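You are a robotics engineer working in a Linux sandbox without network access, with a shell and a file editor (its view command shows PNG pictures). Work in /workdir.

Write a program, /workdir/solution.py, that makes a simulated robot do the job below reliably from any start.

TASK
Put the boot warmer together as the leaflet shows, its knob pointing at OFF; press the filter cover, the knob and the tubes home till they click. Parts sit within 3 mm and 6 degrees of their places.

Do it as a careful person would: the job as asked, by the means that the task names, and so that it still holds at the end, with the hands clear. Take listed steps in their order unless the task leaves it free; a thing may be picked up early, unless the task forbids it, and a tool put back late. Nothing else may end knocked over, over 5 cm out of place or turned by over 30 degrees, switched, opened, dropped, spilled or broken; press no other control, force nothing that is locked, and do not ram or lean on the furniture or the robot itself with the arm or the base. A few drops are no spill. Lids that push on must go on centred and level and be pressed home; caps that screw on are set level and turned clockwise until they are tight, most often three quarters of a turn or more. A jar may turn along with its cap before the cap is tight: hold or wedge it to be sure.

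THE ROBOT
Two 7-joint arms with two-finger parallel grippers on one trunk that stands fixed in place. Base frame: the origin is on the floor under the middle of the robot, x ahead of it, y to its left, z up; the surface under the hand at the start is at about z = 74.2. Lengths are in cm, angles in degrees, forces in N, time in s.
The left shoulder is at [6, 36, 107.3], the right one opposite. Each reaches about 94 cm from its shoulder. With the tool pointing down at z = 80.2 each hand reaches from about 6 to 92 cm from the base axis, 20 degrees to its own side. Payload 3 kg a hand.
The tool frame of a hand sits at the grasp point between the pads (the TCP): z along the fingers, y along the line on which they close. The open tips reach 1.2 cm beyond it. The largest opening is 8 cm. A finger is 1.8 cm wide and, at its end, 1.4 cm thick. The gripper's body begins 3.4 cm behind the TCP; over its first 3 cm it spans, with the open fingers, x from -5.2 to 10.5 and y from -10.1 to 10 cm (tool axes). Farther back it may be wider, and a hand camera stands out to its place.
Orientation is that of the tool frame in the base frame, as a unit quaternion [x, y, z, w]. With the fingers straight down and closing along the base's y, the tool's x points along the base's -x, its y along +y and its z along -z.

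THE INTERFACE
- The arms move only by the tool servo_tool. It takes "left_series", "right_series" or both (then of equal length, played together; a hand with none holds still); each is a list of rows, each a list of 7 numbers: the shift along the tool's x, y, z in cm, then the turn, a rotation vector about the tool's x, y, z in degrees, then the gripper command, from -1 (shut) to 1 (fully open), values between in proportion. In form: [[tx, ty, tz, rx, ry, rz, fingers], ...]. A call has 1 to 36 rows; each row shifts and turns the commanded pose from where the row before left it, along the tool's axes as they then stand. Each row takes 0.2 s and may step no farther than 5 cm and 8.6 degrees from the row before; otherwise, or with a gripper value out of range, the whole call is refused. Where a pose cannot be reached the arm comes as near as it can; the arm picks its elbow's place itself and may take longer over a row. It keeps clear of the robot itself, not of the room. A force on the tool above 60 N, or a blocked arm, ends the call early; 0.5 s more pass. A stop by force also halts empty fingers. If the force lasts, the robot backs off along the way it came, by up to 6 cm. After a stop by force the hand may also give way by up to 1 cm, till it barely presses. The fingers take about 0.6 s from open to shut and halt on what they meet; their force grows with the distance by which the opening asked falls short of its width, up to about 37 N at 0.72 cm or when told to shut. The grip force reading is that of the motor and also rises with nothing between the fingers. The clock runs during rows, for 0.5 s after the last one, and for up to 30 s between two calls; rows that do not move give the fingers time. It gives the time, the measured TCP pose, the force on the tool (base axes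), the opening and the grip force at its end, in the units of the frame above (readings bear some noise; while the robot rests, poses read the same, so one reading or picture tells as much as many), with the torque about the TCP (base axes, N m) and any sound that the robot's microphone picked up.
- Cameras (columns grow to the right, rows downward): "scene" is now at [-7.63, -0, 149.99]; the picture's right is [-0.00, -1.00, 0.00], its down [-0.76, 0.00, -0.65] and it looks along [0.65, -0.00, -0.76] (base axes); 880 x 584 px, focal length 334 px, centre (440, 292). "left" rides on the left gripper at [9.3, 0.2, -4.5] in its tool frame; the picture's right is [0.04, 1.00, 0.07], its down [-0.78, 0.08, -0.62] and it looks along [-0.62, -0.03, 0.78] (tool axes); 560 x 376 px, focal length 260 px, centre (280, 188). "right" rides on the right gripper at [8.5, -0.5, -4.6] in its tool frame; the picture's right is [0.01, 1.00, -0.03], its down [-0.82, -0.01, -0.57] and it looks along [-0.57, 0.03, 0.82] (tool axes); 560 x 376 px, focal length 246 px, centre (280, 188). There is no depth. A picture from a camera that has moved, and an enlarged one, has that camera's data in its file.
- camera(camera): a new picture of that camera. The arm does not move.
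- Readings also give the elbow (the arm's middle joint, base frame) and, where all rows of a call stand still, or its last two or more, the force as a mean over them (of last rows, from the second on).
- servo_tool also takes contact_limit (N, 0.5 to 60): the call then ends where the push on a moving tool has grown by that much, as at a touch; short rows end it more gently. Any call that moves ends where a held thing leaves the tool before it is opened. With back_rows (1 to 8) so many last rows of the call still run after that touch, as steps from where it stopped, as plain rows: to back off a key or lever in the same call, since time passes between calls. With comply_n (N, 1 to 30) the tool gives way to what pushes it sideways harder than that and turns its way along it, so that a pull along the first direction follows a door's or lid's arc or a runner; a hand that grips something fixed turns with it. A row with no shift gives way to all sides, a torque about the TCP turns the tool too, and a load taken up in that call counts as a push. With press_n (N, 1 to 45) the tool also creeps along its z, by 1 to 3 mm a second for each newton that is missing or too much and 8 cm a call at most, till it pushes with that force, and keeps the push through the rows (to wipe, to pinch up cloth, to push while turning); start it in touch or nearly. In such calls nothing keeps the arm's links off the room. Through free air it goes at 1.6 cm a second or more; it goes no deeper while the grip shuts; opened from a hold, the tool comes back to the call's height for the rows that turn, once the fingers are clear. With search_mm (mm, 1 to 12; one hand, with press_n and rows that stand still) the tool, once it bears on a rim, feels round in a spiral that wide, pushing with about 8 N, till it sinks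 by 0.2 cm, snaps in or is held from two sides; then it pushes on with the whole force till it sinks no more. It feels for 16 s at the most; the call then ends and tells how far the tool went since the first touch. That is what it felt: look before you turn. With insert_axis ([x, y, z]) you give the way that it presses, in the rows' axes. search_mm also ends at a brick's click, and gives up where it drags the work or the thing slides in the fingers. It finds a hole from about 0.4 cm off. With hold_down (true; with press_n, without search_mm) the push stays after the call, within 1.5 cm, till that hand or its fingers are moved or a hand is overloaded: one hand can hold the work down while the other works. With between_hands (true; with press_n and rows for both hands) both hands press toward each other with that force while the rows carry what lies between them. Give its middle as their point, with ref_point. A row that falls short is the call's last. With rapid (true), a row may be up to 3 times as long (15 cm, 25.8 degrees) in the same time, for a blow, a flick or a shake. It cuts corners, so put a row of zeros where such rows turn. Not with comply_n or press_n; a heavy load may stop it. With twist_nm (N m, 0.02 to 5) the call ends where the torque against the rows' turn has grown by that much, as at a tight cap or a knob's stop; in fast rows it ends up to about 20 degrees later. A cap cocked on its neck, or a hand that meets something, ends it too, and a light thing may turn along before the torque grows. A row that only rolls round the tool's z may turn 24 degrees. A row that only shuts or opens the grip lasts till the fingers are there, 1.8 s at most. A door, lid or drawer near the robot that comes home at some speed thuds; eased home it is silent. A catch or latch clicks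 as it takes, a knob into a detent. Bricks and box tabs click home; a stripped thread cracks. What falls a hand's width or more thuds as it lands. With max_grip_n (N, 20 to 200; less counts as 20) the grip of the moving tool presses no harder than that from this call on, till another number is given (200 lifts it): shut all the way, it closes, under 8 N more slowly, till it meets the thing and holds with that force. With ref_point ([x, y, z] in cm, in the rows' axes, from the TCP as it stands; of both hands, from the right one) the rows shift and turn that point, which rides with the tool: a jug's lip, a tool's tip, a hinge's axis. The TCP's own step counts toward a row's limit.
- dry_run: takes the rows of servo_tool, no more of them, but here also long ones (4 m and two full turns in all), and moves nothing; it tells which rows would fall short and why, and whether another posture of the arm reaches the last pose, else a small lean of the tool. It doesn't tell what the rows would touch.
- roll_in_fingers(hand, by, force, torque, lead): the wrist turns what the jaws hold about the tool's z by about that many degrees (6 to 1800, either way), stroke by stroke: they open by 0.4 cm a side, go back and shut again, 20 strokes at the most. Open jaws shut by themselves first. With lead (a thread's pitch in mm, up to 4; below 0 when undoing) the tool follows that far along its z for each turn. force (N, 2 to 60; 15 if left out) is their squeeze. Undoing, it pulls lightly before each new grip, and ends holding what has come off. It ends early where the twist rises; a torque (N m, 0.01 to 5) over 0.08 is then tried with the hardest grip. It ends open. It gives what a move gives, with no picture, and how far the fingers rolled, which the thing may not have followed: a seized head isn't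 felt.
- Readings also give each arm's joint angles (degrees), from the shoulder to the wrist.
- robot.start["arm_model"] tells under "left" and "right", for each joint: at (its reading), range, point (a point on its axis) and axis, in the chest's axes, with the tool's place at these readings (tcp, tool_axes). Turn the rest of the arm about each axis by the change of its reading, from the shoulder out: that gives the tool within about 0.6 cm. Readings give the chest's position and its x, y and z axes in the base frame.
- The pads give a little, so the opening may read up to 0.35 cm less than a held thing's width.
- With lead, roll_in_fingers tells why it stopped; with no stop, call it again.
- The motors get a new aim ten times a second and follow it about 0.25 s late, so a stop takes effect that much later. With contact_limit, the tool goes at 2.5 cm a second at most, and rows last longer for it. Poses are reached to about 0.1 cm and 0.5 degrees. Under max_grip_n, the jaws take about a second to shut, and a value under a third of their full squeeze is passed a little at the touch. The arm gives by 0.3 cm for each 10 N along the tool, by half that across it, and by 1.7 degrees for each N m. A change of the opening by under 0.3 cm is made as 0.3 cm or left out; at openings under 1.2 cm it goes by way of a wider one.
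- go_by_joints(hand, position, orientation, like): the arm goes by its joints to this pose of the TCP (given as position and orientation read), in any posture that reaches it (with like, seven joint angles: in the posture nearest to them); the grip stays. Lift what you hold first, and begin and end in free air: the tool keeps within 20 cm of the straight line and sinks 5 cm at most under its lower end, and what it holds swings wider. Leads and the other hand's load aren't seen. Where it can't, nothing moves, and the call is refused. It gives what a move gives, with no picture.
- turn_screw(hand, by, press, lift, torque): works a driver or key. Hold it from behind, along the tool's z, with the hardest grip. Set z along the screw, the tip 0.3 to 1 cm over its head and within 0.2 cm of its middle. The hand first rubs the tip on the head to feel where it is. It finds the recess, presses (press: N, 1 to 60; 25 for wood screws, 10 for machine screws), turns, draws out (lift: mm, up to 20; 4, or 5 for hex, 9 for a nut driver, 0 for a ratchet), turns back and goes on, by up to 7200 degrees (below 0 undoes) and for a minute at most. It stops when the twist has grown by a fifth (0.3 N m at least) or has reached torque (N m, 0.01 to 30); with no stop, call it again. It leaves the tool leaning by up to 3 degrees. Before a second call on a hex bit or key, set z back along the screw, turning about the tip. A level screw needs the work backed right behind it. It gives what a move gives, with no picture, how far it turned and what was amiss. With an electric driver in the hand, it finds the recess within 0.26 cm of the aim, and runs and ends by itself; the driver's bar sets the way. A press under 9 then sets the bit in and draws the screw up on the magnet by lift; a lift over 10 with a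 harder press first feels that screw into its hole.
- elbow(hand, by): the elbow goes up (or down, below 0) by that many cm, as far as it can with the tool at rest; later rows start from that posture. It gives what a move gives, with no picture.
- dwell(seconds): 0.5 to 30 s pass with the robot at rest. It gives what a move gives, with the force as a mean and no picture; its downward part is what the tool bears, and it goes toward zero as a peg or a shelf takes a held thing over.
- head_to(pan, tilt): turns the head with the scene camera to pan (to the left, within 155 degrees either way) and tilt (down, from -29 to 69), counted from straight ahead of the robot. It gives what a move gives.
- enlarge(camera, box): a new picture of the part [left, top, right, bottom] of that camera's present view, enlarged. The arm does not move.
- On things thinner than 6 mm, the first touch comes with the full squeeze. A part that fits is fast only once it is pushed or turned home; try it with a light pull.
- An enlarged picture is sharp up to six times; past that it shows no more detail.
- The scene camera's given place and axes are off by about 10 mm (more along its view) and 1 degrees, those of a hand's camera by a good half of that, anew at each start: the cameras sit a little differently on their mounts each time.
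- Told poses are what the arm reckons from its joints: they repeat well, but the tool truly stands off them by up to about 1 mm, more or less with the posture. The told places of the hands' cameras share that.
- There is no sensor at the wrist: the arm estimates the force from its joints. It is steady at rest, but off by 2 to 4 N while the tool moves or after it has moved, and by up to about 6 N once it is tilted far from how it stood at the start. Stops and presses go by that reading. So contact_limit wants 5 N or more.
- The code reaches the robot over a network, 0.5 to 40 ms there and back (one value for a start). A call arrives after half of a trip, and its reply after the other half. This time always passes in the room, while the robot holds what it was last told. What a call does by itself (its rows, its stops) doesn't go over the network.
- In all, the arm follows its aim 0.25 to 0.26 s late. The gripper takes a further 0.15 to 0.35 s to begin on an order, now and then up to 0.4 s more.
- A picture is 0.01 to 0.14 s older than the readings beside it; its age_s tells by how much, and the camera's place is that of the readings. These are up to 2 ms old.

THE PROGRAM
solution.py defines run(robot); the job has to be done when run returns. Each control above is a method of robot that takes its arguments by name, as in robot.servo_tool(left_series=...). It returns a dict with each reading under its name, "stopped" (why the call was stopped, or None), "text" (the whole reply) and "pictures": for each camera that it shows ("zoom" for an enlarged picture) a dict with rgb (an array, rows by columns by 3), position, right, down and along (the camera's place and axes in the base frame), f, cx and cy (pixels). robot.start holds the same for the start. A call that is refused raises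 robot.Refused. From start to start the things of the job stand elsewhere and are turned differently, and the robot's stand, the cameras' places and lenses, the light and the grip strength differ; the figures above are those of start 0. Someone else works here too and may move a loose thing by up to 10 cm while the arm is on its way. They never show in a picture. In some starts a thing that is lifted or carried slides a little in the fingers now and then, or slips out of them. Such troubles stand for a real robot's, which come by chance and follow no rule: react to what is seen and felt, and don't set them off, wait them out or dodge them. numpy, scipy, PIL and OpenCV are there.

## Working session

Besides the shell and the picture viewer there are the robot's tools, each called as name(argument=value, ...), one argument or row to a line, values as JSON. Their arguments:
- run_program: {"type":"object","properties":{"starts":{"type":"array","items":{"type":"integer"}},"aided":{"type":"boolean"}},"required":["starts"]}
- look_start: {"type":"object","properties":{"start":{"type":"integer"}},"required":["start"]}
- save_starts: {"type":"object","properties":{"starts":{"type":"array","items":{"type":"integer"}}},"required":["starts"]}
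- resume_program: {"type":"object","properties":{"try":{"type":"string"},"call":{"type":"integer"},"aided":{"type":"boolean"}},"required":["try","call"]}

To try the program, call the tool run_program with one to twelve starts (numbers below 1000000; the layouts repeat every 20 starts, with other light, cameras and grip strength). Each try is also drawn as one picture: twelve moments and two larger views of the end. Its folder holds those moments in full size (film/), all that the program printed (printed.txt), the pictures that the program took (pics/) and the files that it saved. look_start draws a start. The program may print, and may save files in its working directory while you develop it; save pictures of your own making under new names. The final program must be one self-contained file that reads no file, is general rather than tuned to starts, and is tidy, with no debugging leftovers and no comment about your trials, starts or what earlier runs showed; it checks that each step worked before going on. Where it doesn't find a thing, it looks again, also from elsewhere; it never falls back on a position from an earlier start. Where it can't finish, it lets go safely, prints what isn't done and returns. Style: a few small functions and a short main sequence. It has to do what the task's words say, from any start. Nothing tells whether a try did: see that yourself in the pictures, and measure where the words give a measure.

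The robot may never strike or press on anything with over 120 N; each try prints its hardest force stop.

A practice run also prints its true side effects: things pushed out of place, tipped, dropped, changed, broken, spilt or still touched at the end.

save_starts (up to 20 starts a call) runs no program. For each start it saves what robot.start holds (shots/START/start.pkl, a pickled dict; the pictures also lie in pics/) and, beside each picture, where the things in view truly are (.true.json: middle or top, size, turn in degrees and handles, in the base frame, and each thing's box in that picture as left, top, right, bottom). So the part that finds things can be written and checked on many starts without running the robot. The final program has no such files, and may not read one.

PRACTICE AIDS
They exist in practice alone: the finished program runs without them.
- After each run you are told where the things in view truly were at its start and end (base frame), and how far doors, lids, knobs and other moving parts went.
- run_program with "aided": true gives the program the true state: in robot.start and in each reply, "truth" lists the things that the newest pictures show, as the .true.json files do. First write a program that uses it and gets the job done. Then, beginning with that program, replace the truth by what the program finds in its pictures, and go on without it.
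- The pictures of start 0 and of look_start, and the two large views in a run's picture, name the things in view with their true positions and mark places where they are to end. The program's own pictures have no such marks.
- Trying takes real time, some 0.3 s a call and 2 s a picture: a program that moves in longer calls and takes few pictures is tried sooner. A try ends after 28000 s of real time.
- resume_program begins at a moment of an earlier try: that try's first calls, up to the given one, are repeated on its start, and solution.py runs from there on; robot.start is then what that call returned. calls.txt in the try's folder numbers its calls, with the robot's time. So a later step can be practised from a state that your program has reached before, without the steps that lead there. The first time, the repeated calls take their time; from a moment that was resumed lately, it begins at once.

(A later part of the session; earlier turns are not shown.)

```bash
cd /workdir && wc -l src/*.py dev/*.py && cat src/a_geom.py src/b_shapes.py src/c_kit.py
```

```text
    92 src/a_geom.py
    90 src/b_shapes.py
    89 src/c_kit.py
   152 src/d_view.py
   187 src/e_find.py
    92 src/f_kin.py
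   140 src/g_robot.py
   149 src/h_bench.py
   176 src/i_plan.py
   180 src/j_survey.py
   201 src/k_act.py
   109 src/l_way.py
    52 src/m_main.py
    30 dev/bundle.py
    17 dev/cands.py
    24 dev/data.py
    90 dev/debug.py
    28 dev/e1.py
    19 dev/e2.py
    32 dev/e3.py
    42 dev/e4.py
    29 dev/e5.py
    19 dev/e6.py
    24 dev/e7.py
    25 dev/e8.py
    14 dev/ed.py
    49 dev/geo.py
    25 dev/geo2.py
    25 dev/lg.py
    71 dev/lib0.py
    55 dev/sim.py
    17 dev/t.py
    25 dev/t2.py
    49 dev/t3.py
    14 dev/t4.py
     7 dev/t5.py
    22 dev/t6.py
    25 dev/t7.py
     9 dev/t8.py
    18 dev/t9.py
    28 dev/viz.py
  2541 total
"""Assemble the boot warmer: felt, cover, knob (at OFF), tubes, drip cups, nozzles.

Things are found by matching the edges and colours of simple shape models to the pictures. The
cameras are calibrated on the base, moves are checked against a model of the arms and of what stands
on the table, and every part is measured in the hand before it goes in and in its seat afterwards.
Lengths are in cm, angles in degrees, poses are 4 x 4 matrices in the robot's base frame.
"""
import copy
import itertools
import re
from collections import namedtuple

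import cv2
import numpy as np
from scipy.spatial.transform import Rotation

HANDS = ("left", "right")
UP = np.array([0.0, 0.0, 1.0])


# ---------------------------------------------------------------- poses

def shift(x=0.0, y=0.0, z=0.0):
    pose = np.eye(4)
    pose[:3, 3] = x, y, z
    return pose


def turn(x=0.0, y=0.0, z=0.0):
    """The turn by this rotation vector."""
    pose = np.eye(4)
    pose[:3, :3] = cv2.Rodrigues(np.radians([x, y, z]))[0]
    return pose


def inverse(pose):
    return np.linalg.inv(pose)


def apply(pose, points):
    return np.asarray(points) @ pose[:3, :3].T + pose[:3, 3]


def place_of(pose):
    return pose[:3, 3]


def yaw_of(pose):
    return np.degrees(np.arctan2(pose[1, 0], pose[0, 0]))


def tilt_of(pose):
    return np.degrees(np.arccos(np.clip(pose[2, 2], -1, 1)))


def turn_between(a, b):
    """The rotation vector, in a's axes, that takes a to b."""
    return Rotation.from_matrix(a[:3, :3].T @ b[:3, :3]).as_rotvec(degrees=True)


def norm(vectors):
    return np.linalg.norm(vectors, axis=-1)


def unit(vectors):
    return vectors / np.maximum(norm(vectors), 1e-9)[..., None]


def distance(a, b):
    return norm(place_of(a) - place_of(b))


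def wrap(angle, period=360):
    return (angle + period / 2) % period - period / 2


def raised(pose, height):
    return shift(z=height) @ pose


def pointing_down(yaw, pitch=0):
    """An attitude of the tool. At yaw 0 its camera is on the robot's side; a pitch above 0 lifts the camera."""
    return turn(z=yaw) @ turn(y=180 + pitch)


def nudged(pose, change):
    """The pose shifted by change[:3] and turned about its own origin by change[3:6], in base axes."""
    moved = turn(*change[3:6]) @ pose
    moved[:3, 3] = place_of(pose) + change[:3]
    return moved


# ---------------------------------------------------------------- shapes

def subdivided(points, scale=1.0, step=0.5):
    """The polyline with extra points, so that no piece is longer than step."""
    points = np.array(points, float)
    pieces = [np.linspace(a, b, int(norm((b - a) * scale) / step) + 1, endpoint=False)
              for a, b in zip(points, points[1:])]
    return np.vstack(pieces + [points[-1]])


class Solid:
    """A profile of (offset, height) points swept round an axis, or round a rectangle of half sizes `half`."""

    CELL = 0.025

    def __init__(self, profile, half=(0, 0), at=(0, 0)):
        self.profile, self.half, self.at = np.array(profile, float), np.array(half, float), np.array(at, float)
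        cells = self.cells(self.profile[:, 0], self.profile[:, 1])
        section = np.zeros(cells.max(axis=0)[::-1] + 3, np.uint8)
        self.section = cv2.erode(cv2.fillPoly(section, [cells], 1), np.ones((5, 5))) > 0

    def cells(self, offset, height):
        return np.stack([(offset + self.half.min()) / self.CELL, height / self.CELL + 2], -1).astype(np.int32)

    def contains(self, points):
        x, y = np.abs(points[..., 0] - self.at[0]), np.abs(points[..., 1] - self.at[1])
        offset = np.maximum(x - self.half[0], y - self.half[1]) if self.half.any() else np.hypot(x, y)
        cells = np.clip(self.cells(offset, points[..., 2]), 0, np.array(self.section.shape[::-1]) - 1)
        return self.section[cells[..., 1], cells[..., 0]]

    def edges(self):
        """For each edge of the mesh: its middle, its run and the normals of the faces beside it."""
        if self.half.any():
            corners = [(1, -1), (1, 1), (-1, 1), (-1, -1), (1, -1)]
            ring = subdivided(corners, self.half, 0.35)[:-1]
        else:
            angles = np.radians(np.arange(0, 360, 7.5))
            ring = np.c_[np.cos(angles), np.sin(angles)]
        profile = subdivided(self.profile)
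        flat = self.at + ring[:, None] * (self.half + profile[:, :1])
        here = np.dstack([flat, np.broadcast_to(profile[:, 1], flat.shape[:2])])
        beside = np.roll(here, -1, axis=0)
        normals = unit(np.cross(beside[:, 1:] - here[:, :-1], here[:, 1:] - beside[:, :-1]))
        level = [(here + beside)[:, 1:-1] / 2, (beside - here)[:, 1:-1], normals[:, :-1], normals[:, 1:]]
        rising = [(here[:, 1:] + here[:, :-1]) / 2, np.diff(here, axis=1), normals, np.roll(normals, 1, axis=0)]
        return np.concatenate([np.stack(group, 2).reshape(-1, 4, 3) for group in (level, rising)])


def block(half, height):
    return Solid([(-min(half), 0), (0, 0), (0, height), (-min(half), height)], half)


def stripe(half, at, height):
    return Solid([(0, height - 0.01), (0, height), (-min(half), height)], half, at)


class Shape:
    """A thing made of solids. Its origin is its middle, and `scale` turns the solids' lengths into cm."""

    def __init__(self, solids, scale):
        self.bodies = [solid for solid in solids if solid.section.any()]
        self.round = not solids[0].half.any()
        edges = np.concatenate([solid.edges() for solid in solids])
        self.size = np.ptp(edges[:, 0], axis=0) * scale
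        self.scale, self.middle = scale, UP * self.size / 2
        edges[:, :2] *= scale
        edges[:, 0] -= self.middle
        bend = np.sum(edges[:, 2] * edges[:, 3], axis=1)
        real = (bend < 0.9999) & (norm(edges[:, 1]) > 0.02)
        self.edges, self.sharp = edges[real], bend[real] < 0.75
        cloud = np.random.default_rng(0).uniform(-0.5, 0.5, (1000, 3)) * self.size
        self.inner_points = cloud[self.contains(cloud)][:40]
        self.corners = self.edges[:, 0]

    def contains(self, points):
        return np.any([solid.contains((points + self.middle) / self.scale) for solid in self.bodies], axis=0)

    def hides(self, points, eye, depth):
        """Which points have the shape between them and the eye, within `depth` of them."""
        steps = np.geomspace(0.6, depth, 36) - 0.5
        return self.contains(points[:, None] + unit(eye - points)[:, None] * steps[:, None]).any(axis=1)

    def outline(self, eye):
        """Middles and runs of the creases and silhouette edges that show from the eye."""
        front = np.einsum("nkd,nd->nk", self.edges[:, 2:], eye - self.edges[:, 0]) > 0
        edges = self.edges[np.where(self.sharp, front.any(axis=1), front[:, 0] != front[:, 1])]
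        edges = edges[~self.hides(edges[:, 0], eye, norm(self.size))]
        return edges[:, 0], edges[:, 1]


# ---------------------------------------------------------------- the kit

DECK, FRAME_TOP, SOCKET_TOP, TUBE_LENGTH = 4.5, 5.17, 6.4, 13.0
FRAME, SPINDLE, SOCKETS = (-3.92, -3.29), (4.33, -3.44), [(-5.375, 3.135), (5.375, 3.135)]
USUAL_SCALE, ROUGH_TABLE_HEIGHT = 1.15, 74.2


def arc(centre, radii, start, stop, points=5):
    angles = np.radians(np.linspace(start, stop, points))
    return list(np.add(centre, np.c_[np.cos(angles), np.sin(angles)] * radii))


def rings(*corners):
    """A closed profile through these corners."""
    start = np.mean([corners[0], corners[-1]], axis=0)
    return [start, *corners, start]


SOLIDS = {
    "base": [
        Solid([(-6.5, 0), *arc((-0.78, 0.8), 0.78, -90, 0), *arc((-0.74, DECK - 0.74), 0.74, 0, 90), (-6.5, DECK)],
              half=(9.5, 6.5)),
        *[Solid(rings((2.08, DECK), (2.08, 6.32), (2, SOCKET_TOP), (1.72, SOCKET_TOP), (1.58, 6.26), (1.58, DECK)),
                at=socket) for socket in SOCKETS],
        Solid(rings((0, DECK), (0, FRAME_TOP), (-0.21, FRAME_TOP), (-0.21, DECK)), half=(2.66, 1.87), at=FRAME),
        *[stripe((0.155, 1.25), np.add(FRAME, (0.482 * k, 0)), DECK + 0.02) for k in range(-4, 5)],
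        Solid([(0.25, DECK), (0.25, 5.3), (0, 5.37)], at=SPINDLE)],
    "felt": [block((2.35, 1.57), 1.55)],
    "cover": [Solid([(-2.245, 1.63), (-0.31, 1.63), (-0.31, 0), (0, 0), (0, 1.96), (-2.245, 1.96)], half=(3.03, 2.245)),
              *[stripe((0.168, 1.31), (0.69 * k, 0), 1.97) for k in range(-3, 4)]],
    "knob": [Solid([(0, 0), (1.26, 0), (1.26, 1.3), (1.13, 1.5), (0, 1.5)]), stripe((0.565, 0.14), (-0.565, 0), 1.53)],
    "tube": [Solid(rings((1.558, 0), (1.558, TUBE_LENGTH), (1.3, TUBE_LENGTH), (1.3, 0)))],
    "cup": [Solid(rings((2.51, 0), (2.51, 1.46), (2.27, 1.46), (2.27, 0.47), (1.61, 0.47), (1.61, 0)))],
    "nozzle": [Solid([(0, 0), (1.08, 0), (1.21, 0.12), (1.22, 1.3), (1.89, 1.3), (1.89, 4.25), (1.64, 5.33),
                      (1.0, 6.08), (0, 6.3)])],
}

# Ranges of lightness and of warmth (red over blue), as logarithms of their ratio to the table's.
COLOURS = {
    "base": ((-1.5, -0.1), (-0.9, -0.2)), "felt": ((-0.45, 1.0), (-0.12, 0.15)), "cover": ((-1.3, 0.5), (0.4, 3.0)),
    "knob": ((-0.45, 1.0), (-0.15, 0.2)), "tube": ((-0.7, 0.6), (-0.3, 0.07)), "cup": ((-1.3, 0.5), (0.4, 3.0)),
    "nozzle": ((-2.2, -0.4), (-0.25, 0.1)),
}

# How a part usually rests, and how else it may: its turn, and the yaw after which it looks the same.
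RESTS = {"base": [(turn(), 360)], "felt": [(turn(), 180)], "cover": [(turn(), 180)], "knob": [(turn(), 0)],
         "tube": [(turn(x=90), 180), (turn(), 0)], "cup": [(turn(), 0)], "nozzle": [(turn(), 0)]}
ODD_RESTS = {"felt": [(turn(x=90), 180), (turn(y=90), 180)],
             "cover": [(turn(x=90), 360), (turn(y=90), 360), (turn(x=180), 180)],
             "knob": [(turn(x=90), 360), (turn(x=180), 0)], "tube": [],
             "cup": [(turn(x=90), 360), (turn(x=180), 0)], "nozzle": [(turn(x=90), 360)]}

# The leaflet's steps. `spot` and `floor` tell where on the base the part's underside ends up,
# `rim` is the height at which it meets the seat's edge if it comes down off centre.
Seat = namedtuple("Seat", "name spot floor rim")
TUBE_TOP = DECK + TUBE_LENGTH
SEATS = [Seat("felt", FRAME, DECK, FRAME_TOP), Seat("cover", FRAME, DECK, FRAME_TOP), Seat("knob", SPINDLE, DECK, 5.36),
         *[Seat("tube", socket, DECK, SOCKET_TOP) for socket in SOCKETS],
         *[Seat("cup", socket, SOCKET_TOP, TUBE_TOP) for socket in SOCKETS],
         *[Seat("nozzle", socket, TUBE_TOP - 1.3, TUBE_TOP) for socket in SOCKETS]]
# The parts that click home, each with the opening at which the fingertips bear on its top.
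CLICKING = {"cover": 2.4, "knob": 1.3, "tube": 2.0}


class Kind(Shape):
    """One sort of part of the kit."""

    def __init__(self, name, scale):
        super().__init__(SOLIDS[name], scale)
        self.name = name

    def half_extent(self, direction):
        """How far the part reaches from its middle in this direction of its own axes."""
        x, y, z = np.abs(direction) * self.size / 2
        return (np.hypot(x, y) if self.round else x + y) + z

    def resting(self, attitude, spot):
        """The pose in which the part, turned like this, rests on this point of the table."""
        pose = attitude.copy()
        pose[:3, 3] = spot + UP * self.half_extent(attitude[2, :3])
        return pose

    def symmetries(self):
        """The turns after which the part fits its seat just as well."""
        step = {"felt": 180, "cover": 180, "knob": 360}.get(self.name, 15)
        flips = (0, 180) if self.name in ("felt", "tube") else (0,)
        return np.array([turn(z=yaw) @ turn(x=flip) for yaw in range(0, 360, step) for flip in flips])
```

```bash
cd /workdir && cat src/d_view.py src/e_find.py
```

```text
# ---------------------------------------------------------------- pictures

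def camera_pose(picture):
    pose = shift(*picture["position"])
    pose[:3, :3] = Rotation.from_matrix(np.c_[picture["right"], picture["down"], picture["along"]]).as_matrix()
    return pose


def blurred(layer, width):
    return cv2.GaussianBlur(layer, (0, 0), width)


def edge_energy(tones):
    """Per pixel: the squared gradient as a vector of doubled angle, and its length."""
    dx, dy = (cv2.Sobel(tones, -1, *order, scale=1 / 8) for order in ((1, 0), (0, 1)))
    return np.dstack([(dx * dx - dy * dy).sum(axis=2), (2 * dx * dy).sum(axis=2), (dx * dx + dy * dy).sum(axis=2)])


def crisp_edges(rgb):
    """The layer of edge normals as doubled angles: of length 1 on a sharp edge, 0 on soft shadows and plain faces."""
    fine, coarse = (edge_energy(blurred(np.log(rgb + np.float32(40)), width)) for width in (1, 3))
    excess = np.maximum(np.sqrt(fine[..., 2:]) - np.sqrt(coarse[..., 2:]), 0) ** 2
    return unit(fine[..., :2]) * excess / (excess + 0.015 ** 2)


def doubled(normals):
    x, y = normals[..., 0], normals[..., 1]
    return np.stack([x * x - y * y, 2 * x * y], -1)


class View:
    """A picture with its camera, whose told pose is put right by `correction`."""

    def __init__(self, picture, correction=np.eye(4), table_tone=0):
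        self.pose = camera_pose(picture) @ correction
        self.focal = picture["f"]
        self.centre = np.array([picture["cx"], picture["cy"]]) - 0.5
        self.size = np.array(picture["rgb"].shape[1::-1])
        self.colours = blurred(picture["rgb"].astype(np.float32), 0.9) + 15
        self.tones = np.log(self.colours) - np.float32(table_tone)
        self.lightness, self.warmth = self.tones.mean(axis=2), self.tones[..., 0] - self.tones[..., 2]
        self.crisp = crisp_edges(picture["rgb"])
        self.open = np.pad(np.ones(self.size[::-1] - 6, np.float32), 3)

    def at(self, pose):
        view = copy.copy(self)
        view.pose = pose
        return view

    def depth(self, points):
        return np.maximum((points - place_of(self.pose)) @ self.pose[:3, 2], 0.1)

    def project(self, points):
        across = (points - place_of(self.pose)) @ self.pose[:3, :2]
        return self.centre + self.focal * across / self.depth(points)[..., None]

    def shows(self, points):
        return self.sample(self.project(points), self.open) > 0.5

    def sample(self, pixels, layer):
        if not pixels.size:
            return np.zeros(pixels.shape[:-1] + layer.shape[2:])
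        grid = pixels.reshape(len(pixels), -1, 2).astype(np.float32)
        values = cv2.remap(layer, grid, None, cv2.INTER_LINEAR, borderMode=cv2.BORDER_REPLICATE)
        return values.reshape(pixels.shape[:-1] + layer.shape[2:])

    def tone_at(self, points):
        """The usual logarithmic colour at those of these points that show."""
        return np.median(self.sample(self.project(points[self.shows(points)]), np.log(self.colours)), axis=0)

    def past(self, bodies):
        """The view without what these convex bodies, each given by its corners, cover."""
        view = copy.copy(self)
        view.open = self.open.copy()
        for corners in bodies:
            if self.depth(corners).max() > 1:
                hull = cv2.convexHull(np.clip(self.project(corners), -3e4, 3e4).astype(np.int32))
                cv2.polylines(cv2.fillConvexPoly(view.open, hull, 0), [hull], True, 0, 5)
        return view

    def coloured(self, lightness, warmth):
        """The layer that is 1 where lightness and warmth lie in these ranges."""
        return (cv2.inRange(self.lightness, *lightness) & cv2.inRange(self.warmth, *warmth) > 0).astype(np.float32)

    def grain(self, blur):
        """A layer like that of the crisp edges, but smeared out by so many pixels."""
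        energy = blurred(edge_energy(blurred(self.tones, blur / 2)), blur) * blur ** 2
        return energy[..., :2] * self.open[..., None] / (energy[..., 2:] + 0.05 ** 2)


def sized(pose, scale):
    return pose @ np.diag([scale, scale, scale, 1.0])


def visible_edges(shape, pose, view):
    """The shape's edge points that the view shows, with their normals and lengths in the picture."""
    points, runs = shape.outline(apply(inverse(pose), place_of(view.pose)))
    along = view.project(apply(pose, points + runs / 2)) - view.project(apply(pose, points - runs / 2))
    keep = view.shows(apply(pose, points))
    return points[keep], unit(along[keep, ::-1] * [1, -1]), norm(along[keep])


def match_edges(shape, pose, view, reach):
    """Pair the shape's edge points with the picture's edges within `reach` cm of them."""
    points, normals, lengths = visible_edges(shape, pose, view)
    if not len(points):
        return points, normals, normals, lengths
    pixels = view.project(apply(pose, points))
    per_cm = view.focal / view.depth(apply(pose, points))
    steps = np.linspace(-1, 1, 25)
    spans = np.maximum(reach * per_cm, 2.5)[:, None] * normals
    sideways = normals[:, ::-1] * [1, -1] * np.clip(lengths / 3, 1, 3)[:, None]
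    grid = (pixels[:, None, None] + steps[:, None, None] * spans[:, None, None]
            + np.array([[-1], [0], [1]]) * sideways[:, None, None])
    gap = (normals * np.maximum(norm(spans) / 12, 1)[:, None])[:, None, None]
    outer, inner = (view.sample(grid + way, view.colours).mean(axis=2) for way in (gap, -gap))
    rise, contrast = norm(outer - inner), norm(np.log(outer / inner))[:, 1:-1]
    before, middle, after = rise[:, :-2], rise[:, 1:-1], rise[:, 2:]
    merit = ((middle >= before) & (middle > after)) * contrast / (contrast + 0.15) * np.exp(-1.5 * steps[1:-1] ** 2)
    best = np.arange(len(points)), merit.argmax(axis=1)
    vertex = (before - after)[best] / np.minimum(2 * (before + after - 2 * middle)[best], -1e-6)
    found = pixels + (steps[1:-1][best[1]] + np.clip(vertex, -1, 1) / 12)[:, None] * spans
    trust = (merit[best] > 0) * np.clip((contrast[best] - 0.02) / 0.1, 0, 1) * lengths / per_cm
    return points, found, normals / per_cm[:, None], trust


def improved(x, model, matches, spread, tolerance):
    """The model's parameters after one robust step toward these matches."""
    def misses(x):
        return np.concatenate([np.sum((view.project(apply(pose, points)) - found) * normals, axis=1)
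                               for (_, pose, view), (points, found, normals, _) in zip(model(x), matches)])

    free = np.flatnonzero(spread)
    changes, trust, miss = np.diag(spread)[free], np.concatenate([match[3] for match in matches]), misses(x)
    slopes = np.stack([(misses(x + 1e-3 * change) - miss) / 1e-3 for change in changes], 1)
    step = np.zeros(len(free))
    for _ in range(5):
        weights = trust / (tolerance ** 2 + (miss + slopes @ step) ** 2)
        step = -np.linalg.solve(slopes.T * weights @ slopes + np.eye(len(free)),
                                slopes.T @ (weights * miss) + x[free] / np.take(spread, free))
    return x + step @ changes


def fit_edges(model, spread, reaches):
    """The parameters, expected within `spread` of zero, for which the (shape, pose, view) triples
    that model(parameters) lists lie best on the pictures' edges."""
    x = np.zeros(len(spread))
    for reach in reaches:
        x = improved(x, model, [match_edges(*triple, reach) for triple in model(x)], spread, 0.3 * reach)
    return x


# ---------------------------------------------------------------- finding things

ON_TABLE, ADRIFT = (1, 1, 0, 0, 0, 10), (1, 1, 1, 3, 3, 5)
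SURE, LIKELY = 0.5, 0.35
ENOUGH = {"felt": 0.6, "cover": 0.6, "knob": 0.55, "tube": 0.48, "cup": 0.7, "nozzle": 0.65}


def square(centre, radius, step):
    """A level grid of points about the centre."""
    count = max(1, round(2 * radius / step))
    line = (np.arange(count) - (count - 1) / 2) * step
    return centre + np.stack(np.meshgrid(line, line, 0, indexing="ij"), -1).reshape(-1, 3)


def refined(kind, pose, view, spread=ON_TABLE, reaches=(0.7, 0.5, 0.3, 0.2, 0.1)):
    """The pose near this one in which the part's edges lie best on the picture's."""
    return nudged(pose, fit_edges(lambda x: [(kind, nudged(pose, x), view)], spread, reaches))


def aimed(knob, pose, view):
    """The knob's pose turned so that its pointer lies on the red mark, and whether there is such a mark."""
    angles = np.radians(np.arange(0, 360, 2))
    rays = -np.c_[np.cos(angles), np.sin(angles), 0 * angles][:, None] * np.linspace(0.4, 1, 6)[:, None] * knob.scale
    red = view.sample(view.project(apply(pose, rays + knob.middle)), view.warmth).mean(axis=1)
    red -= np.median(red)
    mark = np.maximum(red - red.max() / 2, 0) @ np.exp(1j * angles)
    return pose @ turn(z=np.angle(mark, deg=True)), red.max() > 0.15


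def share_shown(kind, pose, view):
    return view.shows(apply(pose, kind.inner_points)).mean()


def support(kind, pose, view):
    """From 0 to 1: how well edges and colours bear out that the part is there, as far as the view shows it."""
    points, normals, lengths = visible_edges(kind, pose, view)
    inner = apply(pose, kind.inner_points)
    inner = inner[view.shows(inner)]
    if len(inner) < 5 or len(points) < 8:
        return 0.0
    pixels = view.project(apply(pose, points))
    slack = max(0.7, 0.05 * view.focal / view.depth(place_of(pose)))
    met = view.sample(pixels[:, None] + np.linspace(-slack, slack, 5)[:, None] * normals[:, None], view.crisp)
    edges = np.average(np.einsum("nkd,nd->nk", met, doubled(normals)).max(axis=1).clip(0), weights=lengths)
    colour = view.sample(view.project(inner), view.coloured(*COLOURS[kind.name])).mean()
    return edges * np.interp(colour, (0.6, 0.95) if kind.name == "felt" else (0, 0.7), (0, 1))


def settled(kind, pose, view, spread=ON_TABLE):
    """The support for the part near this pose, and its refined pose."""
    pose, doubt = refined(kind, pose, view, spread), 1.0
    if kind.name == "knob":
        pose = refined(kind, aimed(kind, pose, view)[0], view, spread, (0.3, 0.2, 0.1))
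        pose, marked = aimed(kind, pose, view)
        doubt = 1.0 if marked or apply(inverse(pose), place_of(view.pose))[2] < 0 else 0.5
    return doubt * support(kind, pose, view), pose


def guesses(kind, rests, view, centre, radius, bodies=(), step=0.45):
    """Rough scores and poses of the part within a level square about the centre, outside these bodies."""
    depth = norm(centre - place_of(view.pose))
    grain = view.grain(max(1.2, 0.38 * step * view.focal / depth))
    colour = view.coloured(*COLOURS[kind.name]) * view.open
    width = int(kind.size[1] * 1.4 * view.focal / depth) + 1
    promise = np.minimum(cv2.blur(colour, (width, width)) / 0.12, cv2.blur(norm(grain), (width, width)) / 0.06)
    tile = 2 * radius / np.ceil(2 * radius / (0.22 * depth))
    for middle, (rest, period) in itertools.product(square(centre, radius, tile), rests):
        offsets = square(np.zeros(3), tile / 2, step)
        spots = place_of(kind.resting(rest, middle)) + offsets
        offsets = offsets[(view.sample(view.project(spots), promise) > 1) & view.shows(spots) & (least_gaps(bodies, spots) > 0.5)]
        for yaw in np.arange(0, max(period, 1), 200 * step / kind.size.max()) if len(offsets) else []:
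            pose = kind.resting(turn(z=yaw) @ rest, middle)
            score = shifted_scores(kind, pose, offsets, view, grain, colour)
            for best in np.argsort(-score)[:12]:
                yield score[best], shift(*offsets[best]) @ pose


def shifted_scores(kind, pose, offsets, view, grain, colour):
    points, runs = kind.outline(apply(inverse(pose), place_of(view.pose)))
    along = view.project(apply(pose, points + runs / 2)) - view.project(apply(pose, points - runs / 2))
    lengths = np.cumsum(norm(along))
    chosen = np.searchsorted(lengths, np.linspace(0, lengths[-1], 56, endpoint=False))
    met = view.sample(view.project(apply(pose, points[chosen]) + offsets[:, None]), grain)
    inner = view.sample(view.project(apply(pose, kind.inner_points[:12]) + offsets[:, None]), colour)
    return -np.einsum("nkd,kd->n", met, doubled(unit(along[chosen]))) / 56 * np.minimum(inner.mean(axis=1) / 0.7, 1)


def likeliest(kind, scored_poses, count):
    """The best poses, leaving out those that only repeat a better one."""
    chosen = []
    for _, pose in sorted(scored_poses, key=lambda guess: -guess[0]):
        if all(distance(pose, other) > kind.size.max() / 2 or pose[2, :3] @ other[2, :3] < 0.9 for other in chosen):
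            chosen.append(pose)
            if len(chosen) == count:
                break
    return chosen


def best_of(scored):
    return max(scored, key=lambda entry: entry[0], default=(0, None))


def find_base(view, centre, radius, scales):
    """The support, pose and scale of the base about this point of the table."""
    found = [(0, None, None)]
    for kind in (Kind("base", scale) for scale in scales):
        for pose in likeliest(kind, guesses(kind, RESTS["base"], view, centre, radius, step=0.9), 1):
            for start in (pose, pose @ turn(z=180)):
                x = fit_edges(lambda x: [(kind, sized(nudged(start, x), 1 + x[6]), view)],
                              (*ON_TABLE, np.std(scales)), (1.2, 0.8, 0.5, 0.3, 0.2))
                found.append((support(kind, sized(nudged(start, x), 1 + x[6]), view), nudged(start, x),
                              kind.scale * (1 + x[6])))
    return best_of(found)


def followed(things, view, radius, yaws=(0,)):
    """The level motion, within this radius and by one of these yaws, after which the things lie best on the view."""
    offsets, pivot = square(np.zeros(3), radius, 0.3), shift(*place_of(things[0].pose))
    grain = view.grain(max(1.2, 0.2 * view.focal / view.depth(place_of(pivot))))
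    colours = {thing.kind: view.coloured(*COLOURS[thing.kind.name]) for thing in things}
    found = []
    for motion in (pivot @ turn(z=yaw) @ inverse(pivot) for yaw in yaws):
        scores = sum(shifted_scores(thing.kind, motion @ thing.pose, offsets, view, grain, colours[thing.kind])
                     * thing.kind.size.max() for thing in things)
        found.append((scores.max(), shift(*offsets[scores.argmax()]) @ motion))
    return best_of(found)[1]


def calibration(base, pose, views, middle_height=None):
    """From (camera, view) pairs that show the base: the least support, its pose and scale, the cameras' corrections."""
    cameras = sorted({camera for camera, _ in views})

    def corrections(x):
        return {camera: shift(*c[:3]) @ turn(*c[3:]) for camera, c in zip(cameras, x[7:].reshape(-1, 6))}

    def model(x):
        return [(base, sized(nudged(pose, x), 1 + x[6]), view.at(view.pose @ corrections(x)[camera]))
                for camera, view in views]

    spread = np.r_[2, 2, 1 if middle_height is None else 0, 0, 0, 3, 0.03,
                   np.repeat([1.0 if camera == "scene" else 0.5 for camera in cameras], 6)]
    x = np.zeros(len(spread))
    x[2] = 0 if middle_height is None else middle_height - pose[2, 3]
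    for radius in (6, 2, 0.5):
        matches = [match_edges(base, refined(base, followed([Thing(base, there)], view, radius) @ there, view, ADRIFT), view, 0.1)
                   for _, there, view in model(x)]
        for tolerance in (1, 0.3, 0.1):
            x = improved(x, model, matches, spread, tolerance)
    return min(support(*triple) for triple in model(x)), nudged(pose, x), base.scale * (1 + x[6]), corrections(x)


def foot_line(view, beyond):
    """The ends of the nearest long edge of paper that runs across the table beyond this point, or None."""
    across, ahead = np.meshgrid(np.arange(-60, 90.0), np.arange(7, 55, 0.2))
    paper = cv2.dilate(view.coloured((-0.2, 1.5), (-0.2, 0.3)), np.ones((12, 1)), anchor=(0, 11))
    edges = view.crisp * np.roll(paper, 4, axis=0)[..., None]
    found = []
    for yaw in np.arange(-20, 20, 0.5):
        points = apply(shift(*beyond) @ turn(z=yaw), np.dstack([ahead, across, 0 * ahead]))
        pixels = view.project(points)
        met = -np.sum(view.sample(pixels, edges) * doubled(unit(pixels[:, 1:2] - pixels[:, :1])), axis=2)
        total = np.cumsum(np.where(view.shows(points), np.maximum(met, 0) - 0.5, 0.001), axis=1)
        gain = total - np.minimum.accumulate(total, axis=1)
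        for row in np.flatnonzero(gain.max(axis=1) > 9):
            last = gain[row].argmax()
            ends = points[row, [total[row, :last].argmin(), last]]
            found.append((gain[row, last] - ends[:, 0].mean(), ends))
    return best_of(found)[1]


def clutter_discs(view, centre):
    """Middles and radii of discs that cover the rough things on the table about the centre."""
    count, step = 220, 0.5
    points = square(centre, count * step / 2, step).reshape(count, count, 3)
    pixels = view.project(points)
    energy = blurred(edge_energy(view.colours), 1.5)
    roughness = cv2.medianBlur((4 * np.sqrt(np.abs(energy[..., 2] - norm(energy[..., :2])))).astype(np.uint8), 15)
    rough = np.float32(roughness > 2.5 * np.median(roughness) + 2)
    foreign = view.shows(points) & (view.sample(pixels, view.coloured((-0.3, 0.6), (-0.2, 0.2))) < 0.5)
    radii = cv2.distanceTransform(cv2.medianBlur(foreign.astype(np.uint8), 5), cv2.DIST_L2, 5) * step
    radii = np.minimum(radii, 9) * view.sample(pixels, rough).round()
    while radii.max() > 1.8:
        middle, radius = points.reshape(-1, 3)[radii.argmax()], radii.max()
        radii[norm(points - middle) < 0.8 * radius] = 0
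        yield middle, radius
```

```bash
cd /workdir && cat src/f_kin.py src/g_robot.py src/h_bench.py
```

```text
# ---------------------------------------------------------------- arm model

class Kinematics:
    """Forward and inverse kinematics of one arm, for many postures at once."""

    def __init__(self, model, chest):
        self.zero = np.array(model["at"])
        self.low, self.high = np.transpose(model["range"]) + [[8, 8, 8, 27, 8, 8, 10], [-8, -8, -8, -8, -8, -8, -10]]
        self.points = apply(chest, model["point"])
        self.axes = unit(np.array(model["axis"])) @ chest[:3, :3].T
        self.tool = shift(*model["tcp"])
        self.tool[:3, :3] = Rotation.from_matrix(np.transpose(model["tool_axes"])).as_matrix()
        self.tool = chest @ self.tool
        self.shoulder = self.points[0]

    def forward(self, joints):
        """The tool's pose, and a point on each joint's axis and its direction."""
        angles = np.radians(joints - self.zero)[..., None, None]
        link = np.broadcast_to(np.eye(4), joints.shape[:-1] + (4, 4))
        points, axes = [], []
        for k, (point, axis) in enumerate(zip(self.points, self.axes)):
            points.append(link[..., :3, :3] @ point + link[..., :3, 3])
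            axes.append(link[..., :3, :3] @ axis)
            twist = np.zeros((4, 4))
            twist[:3, :3], twist[:3, 3] = np.cross(np.eye(3), axis), np.cross(point, axis)
            angle = angles[..., k, :, :]
            link = link @ (np.eye(4) + np.sin(angle) * twist + (1 - np.cos(angle)) * (twist @ twist))
        return link @ self.tool, np.stack(points, -2), np.stack(axes, -2)

    def bearing(self, points):
        offset = points - self.shoulder
        return np.degrees(np.arctan2(offset[..., 1], offset[..., 0]))

    def strain(self, joints):
        """A cost that grows as joints near the ends of their ranges."""
        return 3 * np.sum(((2 * joints - self.low - self.high) / (self.high - self.low)) ** 6, axis=-1)

    def solve(self, goals, near=None):
        """Joint angles for these tool poses, elbow up or near the given ones, and which of them reach."""
        goals = np.array(goals)
        joints = np.zeros((len(goals), 7)) + ([0, 15, 0, 100, 0, 65, 0] if near is None else near)
        if near is None:
            joints[:, 0] = self.bearing(goals[:, :3, 3]) * self.axes[0, 2]
        middle = (self.low[6] + self.high[6]) / 2
        freedom = np.array([0.5, 1, 0.3, 1, 1, 1, 2])
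        for round_ in range(28):
            tool, points, axes = self.forward(joints)
            twist = Rotation.from_matrix(goals[:, :3, :3] @ tool[:, :3, :3].transpose(0, 2, 1)).as_rotvec()
            error = np.c_[(goals - tool)[:, :3, 3] / 30, twist]
            if norm(error).max() < 2e-4:
                break
            slopes = np.dstack([np.cross(axes, tool[:, None, :3, 3] - points) / 30, axes]) * freedom[:, None]
            effort = np.linalg.solve(slopes.transpose(0, 2, 1) @ slopes + 2e-3 * np.eye(6), error[..., None])
            step = np.degrees(slopes @ effort)[..., 0]
            joints += freedom * step / np.maximum(np.abs(step).max(axis=1, keepdims=True) / 20, 1)
            if near is None and round_ < 12:
                joints[:, 6] = middle + wrap(joints[:, 6] - middle)
                joints[:, :6] = np.clip(joints, self.low, self.high)[:, :6]
            else:
                joints = np.clip(joints, self.low, self.high)
        return joints, norm(error) < 3e-3


OPEN, SLACK, RELEASE = 8.0, 1.6, 0.7


def hand_bodies(opening):
    """The corners, in the tool's frame, of the two fingers and of the palm."""
    finger = [(x, opening / 2 + y, z) for x in (-1.05, 1.05) for y, z in ((0, 1.2), (1.5, 1.2), (0, -3.5), (3.6, -3.5))]
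    return np.array([finger, np.multiply(finger, (1, -1, 1)), list(itertools.product((-5, 2), (-10, 10), (-3.3, -4)))])


def hand_spheres(opening):
    """Rows of x, y, z and radius in the tool's frame: spheres that cover the hand, with some room to spare."""
    finger = [(0.45, 0.95, 0.75, 0.45), (-0.45, 0.95, 0.75, 0.45), (0, 1.1, -0.6, 1.0), (0, 1.6, -2.2, 1.2)]
    return np.array([*[(x, side * (opening / 2 + y), z, radius) for x, y, z, radius in finger for side in (-1, 1)],
                     *itertools.product((-1.1, 1.1), np.linspace(-9.3, 9.3, 12), [-4.4], [1.3]),
                     *itertools.product([0], np.linspace(-7.7, 7.7, 7), [-7.9], [3.3]),
                     *itertools.product([-4.2], (-2, 0, 2), (-5.4, -7.3), [1.5]),
                     (9, 0, -6.2, 2.5), (6.5, 0, -7.7, 1.9), (4, 0, -9, 1.9), (0, -6.3, -13, 3.3), (0, 6.3, -13, 3.3),
                     *itertools.product([0], [0], (-12.5, -15.5, -18.5, -22), [5.1])])


def arm_spheres(kinematics, joints, on_tool):
    """The middles, for each posture, and the radii of spheres that cover the forearm and what rides on the tool."""
    tool, points, axes = kinematics.forward(joints)
    elbow, wrist, inward = points[:, 3], points[:, 5], axes[:, 5] * -np.sign(kinematics.shoulder[1])
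    forearm = [wrist, wrist + 8 * inward, *[wrist + share * (elbow - wrist) for share in (0.2, 0.4, 0.6)]]
    carried = on_tool[:, :3] @ tool[:, :3, :3].transpose(0, 2, 1) + tool[:, None, :3, 3]
    return np.hstack([carried, np.stack(forearm, 1)]), np.r_[on_tool[:, 3], 6.5, 6.5, 8, 8, 8]


# ---------------------------------------------------------------- the robot

class Trouble(Exception):
    """A step did not work; looking again and trying anew may help."""


def attempt(step, *arguments, **options):
    """Do a step; tell whether it went through, and print why if it did not."""
    try:
        step(*arguments, **options)
    except Trouble as trouble:
        print(f"Setback: {trouble}.")
        return False
    return True


class Link:
    """The connection to the robot, with its latest readings and a count of the clicks heard."""

    def __init__(self, robot):
        self.robot, self.readings, self.clicks = robot, dict(robot.start), 0

    def call(self, control, **arguments):
        try:
            reply = getattr(self.robot, control)(**arguments)
        except self.robot.Refused as why:
            raise Trouble(f"{control} was refused: {why}") from why
        self.readings.update(reply)
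        self.clicks += bool(re.search("heard:.*(snap|click)", reply["text"]))
        return reply


class Camera:
    """The scene camera, or the one that rides on an arm."""

    def __init__(self, link, name, arm=None):
        self.link, self.name, self.arm = link, name, arm
        self.whole = View(link.call("camera", camera=name)["pictures"][name])
        self.mount = inverse(self.carrier()) @ self.whole.pose
        self.correction, self.table_tone = np.eye(4), 0

    def carrier(self):
        return self.arm.pose if self.arm else np.eye(4)

    def picture(self, points):
        """A picture, enlarged as far as these points stay in it."""
        size = self.whole.size
        pixels = np.clip(self.whole.at(self.carrier() @ self.mount @ self.correction).project(points), 0, size)
        half = size * max(np.max(np.ptp(pixels, axis=0) / size), 1 / 6) / 2
        middle = np.clip((pixels.min(axis=0) + pixels.max(axis=0)) / 2, half, size - half)
        box = [int(round(value)) for value in np.r_[middle - half, middle + half]]
        return self.link.call("enlarge", camera=self.name, box=box)["pictures"]["zoom"]

    def look(self, points):
        view = View(self.picture(points), self.correction, self.table_tone)
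        return view.past(apply(self.arm.pose, hand_bodies(self.arm.width))) if self.arm else view


class Arm:
    """One arm with its gripper and camera. `load` is the part that it holds, `hold` that part's pose in the tool's frame."""

    def __init__(self, link, hand):
        self.link, self.hand = link, hand
        chest = shift(*link.readings["chest position"])
        chest[:3, :3] = np.transpose(link.readings["chest axes"])
        self.kinematics = Kinematics(link.readings["arm_model"][hand], chest)
        side = np.sign(self.kinematics.shoulder[1])
        self.parking = shift(*self.kinematics.shoulder + [30, 16 * side, 7]) @ pointing_down(20 * side)
        self.opening, self.load, self.hold = OPEN, None, None
        self.camera = Camera(link, hand, self)

    @property
    def pose(self):
        pose = shift(*self.link.readings[f"{self.hand}_position"])
        pose[:3, :3] = Rotation.from_quat(self.link.readings[f"{self.hand}_orientation"]).as_matrix()
        return pose

    @property
    def joints(self):
        return np.array(self.link.readings[f"{self.hand}_joint angles"])

    @property
    def width(self):
        return self.link.readings[f"{self.hand}_grip_width"]

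    def servo(self, steps, **options):
        """Play these rows with the present opening; tell why they were stopped, if they were."""
        rows = [[*map(float, step), 2 * float(self.opening) / OPEN - 1] for step in steps]
        for first in range(0, len(rows), 36):
            series = {f"{self.hand}_series": rows[first:first + 36]}
            stopped = self.link.call("servo_tool", **series, **options)["stopped"]
            if self.load and ("left the tool" in (stopped or "") or self.width < 1):
                name, self.load = self.load.kind.name, None
                raise Trouble(f"the {name} slipped out of the fingers")
            if stopped:
                return stopped
        return None

    def follow(self, poses, step=3.5, **options):
        steps = []
        for start, end in zip([self.pose, *poses], poses):
            twist = turn_between(start, end)
            count = int(max(distance(start, end) / step, norm(twist) / 8)) + 1
            way = (place_of(end) - place_of(start)) / count
            steps += [np.r_[way @ (start @ turn(*twist * k / count))[:3, :3], twist / count] for k in range(count)]
        return self.servo(steps, **options)

    def is_at(self, goal, within):
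        return distance(self.pose, goal) < within and norm(turn_between(self.pose, goal)) < 6 * within

    def move(self, goal):
        """Go straight to the goal, and put right what is left of the way."""
        for _ in range(3):
            if not self.is_at(goal, 0.25) and self.follow([goal], step=1.5):
                break
        if not self.is_at(goal, 0.4):
            raise Trouble(f"the {self.hand} arm did not get to its goal")

    def feel(self, goal, step=0.3, force=6):
        """Go slowly toward the goal; tell whether a touch ended the move."""
        return bool(self.follow([goal], step, contact_limit=force))

    def press(self, force, **options):
        """Push straight down."""
        self.servo(np.zeros((12, 6)), press_n=force, insert_axis=(-self.pose[2, :3]).tolist(), **options)

    def grip(self, opening, **options):
        self.opening = min(opening, OPEN)
        self.servo(np.zeros((2, 6)), **options)

    def let_go(self):
        self.load = None
        self.grip(self.width + RELEASE)

    def go_by_joints(self, joints):
        goal = self.kinematics.forward(joints)[0]
        self.link.call("go_by_joints", hand=self.hand, position=place_of(goal).tolist(), like=joints.tolist(),
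                       orientation=Rotation.from_matrix(goal[:3, :3]).as_quat().tolist())


# ---------------------------------------------------------------- what stands on the table

class Body(namedtuple("Body", "pose half round")):
    """A box or an upright cylinder to keep clear of."""

    def gaps(self, points):
        local = np.abs((points - place_of(self.pose)) @ self.pose[:3, :3])
        if self.round:
            local[..., 0], local[..., 1] = np.hypot(local[..., 0], local[..., 1]), -np.inf
        return norm(np.maximum(local - self.half, 0)) + np.minimum((local - self.half).max(axis=-1), 0)

    def grown(self, margin):
        return self._replace(half=self.half + margin)

    @property
    def corners(self):
        return apply(self.pose, list(itertools.product(*[(-half, half) for half in self.half])))


class Thing:
    """The base or a part, with its pose and, once it is fitted, its seat."""

    def __init__(self, kind, pose, seat=None):
        self.kind, self.pose, self.seat = kind, pose, seat

    @property
    def upright(self):
        return abs(self.pose[2, 2]) > 0.7

    @property
    def body(self):
        return Body(self.pose, self.kind.size / 2, self.kind.round)

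    @property
    def corners(self):
        return apply(self.pose, self.kind.corners)


class Bench:
    """The robot's arms and cameras, and all that is known of the table."""

    def __init__(self, robot):
        self.link = Link(robot)
        self.arms = [Arm(self.link, hand) for hand in HANDS]
        self.scene = Camera(self.link, "scene")
        self.kinds, self.base, self.parts = {}, None, []
        self.leaflets, self.clutter, self.footing = [], [], []
        self.refuted, self.doubts = [], []

    def set_base(self, pose, scale):
        self.kinds = {name: Kind(name, scale) for name in SOLIDS}
        self.base, self.parts = Thing(self.kinds["base"], pose), []

    def base_motion(self, view, rough=np.eye(4), spread=ON_TABLE):
        """The support for the base in this view, and the motion that it has made, which is about the rough one."""
        view = view.past(apply(rough, part.corners) for part in self.fitted)
        score, pose = settled(self.base.kind, rough @ self.base.pose, view, spread)
        return score, pose @ inverse(self.base.pose)

    def move_base(self, motion):
        for thing in [self.base] + self.fitted:
            thing.pose = motion @ thing.pose

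    def on_base(self, spot, height):
        return self.base.pose @ shift(*np.r_[spot, height] * self.base.kind.scale - self.base.kind.middle)

    def seat_pose(self, seat):
        return self.on_base(seat.spot, seat.floor) @ shift(*self.kinds[seat.name].middle)

    def slide(self, seat):
        """How far above its seat a part is let go: the frame stops the fingertips, and the tube stops the palm."""
        depth = (seat.rim - seat.floor) * self.base.kind.scale
        return depth - {"felt": 0.3, "cup": 4.4}.get(seat.name, depth)

    def depth(self, seat):
        """How far below the seat's rim the hand takes the part."""
        return (seat.rim - seat.floor) * self.base.kind.scale - self.slide(seat)

    def carrier(self, seat):
        """The fitted tube or the base on which the seat is."""
        return next((part for part in self.fitted if part.seat[:2] == ("tube", seat.spot) and part.seat != seat), self.base)

    def supposing(self, gone=None, *added, filled=()):
        """The bench as it would be without one part, with these others, and with these seats filled."""
        bench = copy.copy(self)
        bench.parts = [part for part in self.parts if part is not gone]
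        bench.parts += [Thing(self.kinds[seat.name], self.seat_pose(seat), seat)
                        for seat in self.open_seats() if seat in filled] + list(added)
        return bench

    @property
    def centre(self):
        """The point of the table under the base."""
        return place_of(self.on_base((0, 0), 0))

    @property
    def fitted(self):
        return [part for part in self.parts if part.seat]

    def loose(self, *names):
        return [part for part in self.parts if not part.seat and (part.kind.name in names or not names)]

    def is_on_table(self, part):
        return bool(part.corners[:, 2].min() < self.centre[2] + 0.5)

    def open_seats(self):
        return [seat for seat in SEATS if all(part.seat != seat for part in self.parts)]

    def missing(self, name):
        held = [arm.load for arm in self.arms if arm.load]
        return sum(seat.name == name for seat in SEATS) - sum(part.kind.name == name for part in self.parts + held)

    def bodies(self, *left_out):
        """The things on the table whose shape is known."""
        scale = self.base.kind.scale
        base = [Body(self.on_base((0, 0), DECK / 2), np.r_[self.base.kind.size[:2], DECK * scale] / 2, False),
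                *[Body(self.on_base(socket, DECK), np.array([2.08, 2.08, SOCKET_TOP - DECK]) * scale, True)
                  for socket in SOCKETS]]
        return base + self.leaflets + [part.body for part in self.parts if part not in left_out]

    def obstacles(self, *left_out):
        table = Body(shift(*self.centre - 5 * UP), np.array([200, 200, 5]), False)
        return [table, *self.clutter, *self.bodies(*left_out)]

    def note_footing(self):
        self.footing += [*self.base.body.corners, *[place_of(thing.pose) for thing in self.parts + self.clutter],
                         *[corner for leaflet in self.leaflets for corner in leaflet.corners[[0, 2]]]]

    def has_footing(self, point):
        """Whether the point lies among places where things have stood, and so on the table."""
        hull = cv2.convexHull(np.float32(self.footing)[:, :2].copy())
        return cv2.pointPolygonTest(hull, tuple(map(float, point[:2])), False) >= 0

    def unhidden(self, view, pose, *left_out):
        """The view without the things that stand in front of this pose."""
        eye = place_of(view.pose)
        low = pose[2, 3] < self.centre[2] + DECK
        nearer = [thing for thing in self.parts + [self.base] * bool(low) if thing not in left_out
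                  and norm((place_of(thing.pose) - eye)[:2]) < norm((place_of(pose) - eye)[:2]) - 0.5]
        return view.past(thing.corners for thing in nearer + self.leaflets * bool(pose[2, 3] < self.centre[2] + 2.5))


def least_gaps(bodies, points):
    """For each point, how far it is from the nearest of these bodies."""
    middle = points.reshape(-1, 3).mean(axis=0)
    reach = norm(points - middle).max() + 12
    return np.min([np.full(points.shape[:-1], 12.0)] + [body.gaps(points) for body in bodies if body.gaps(middle) < reach], axis=0)
```

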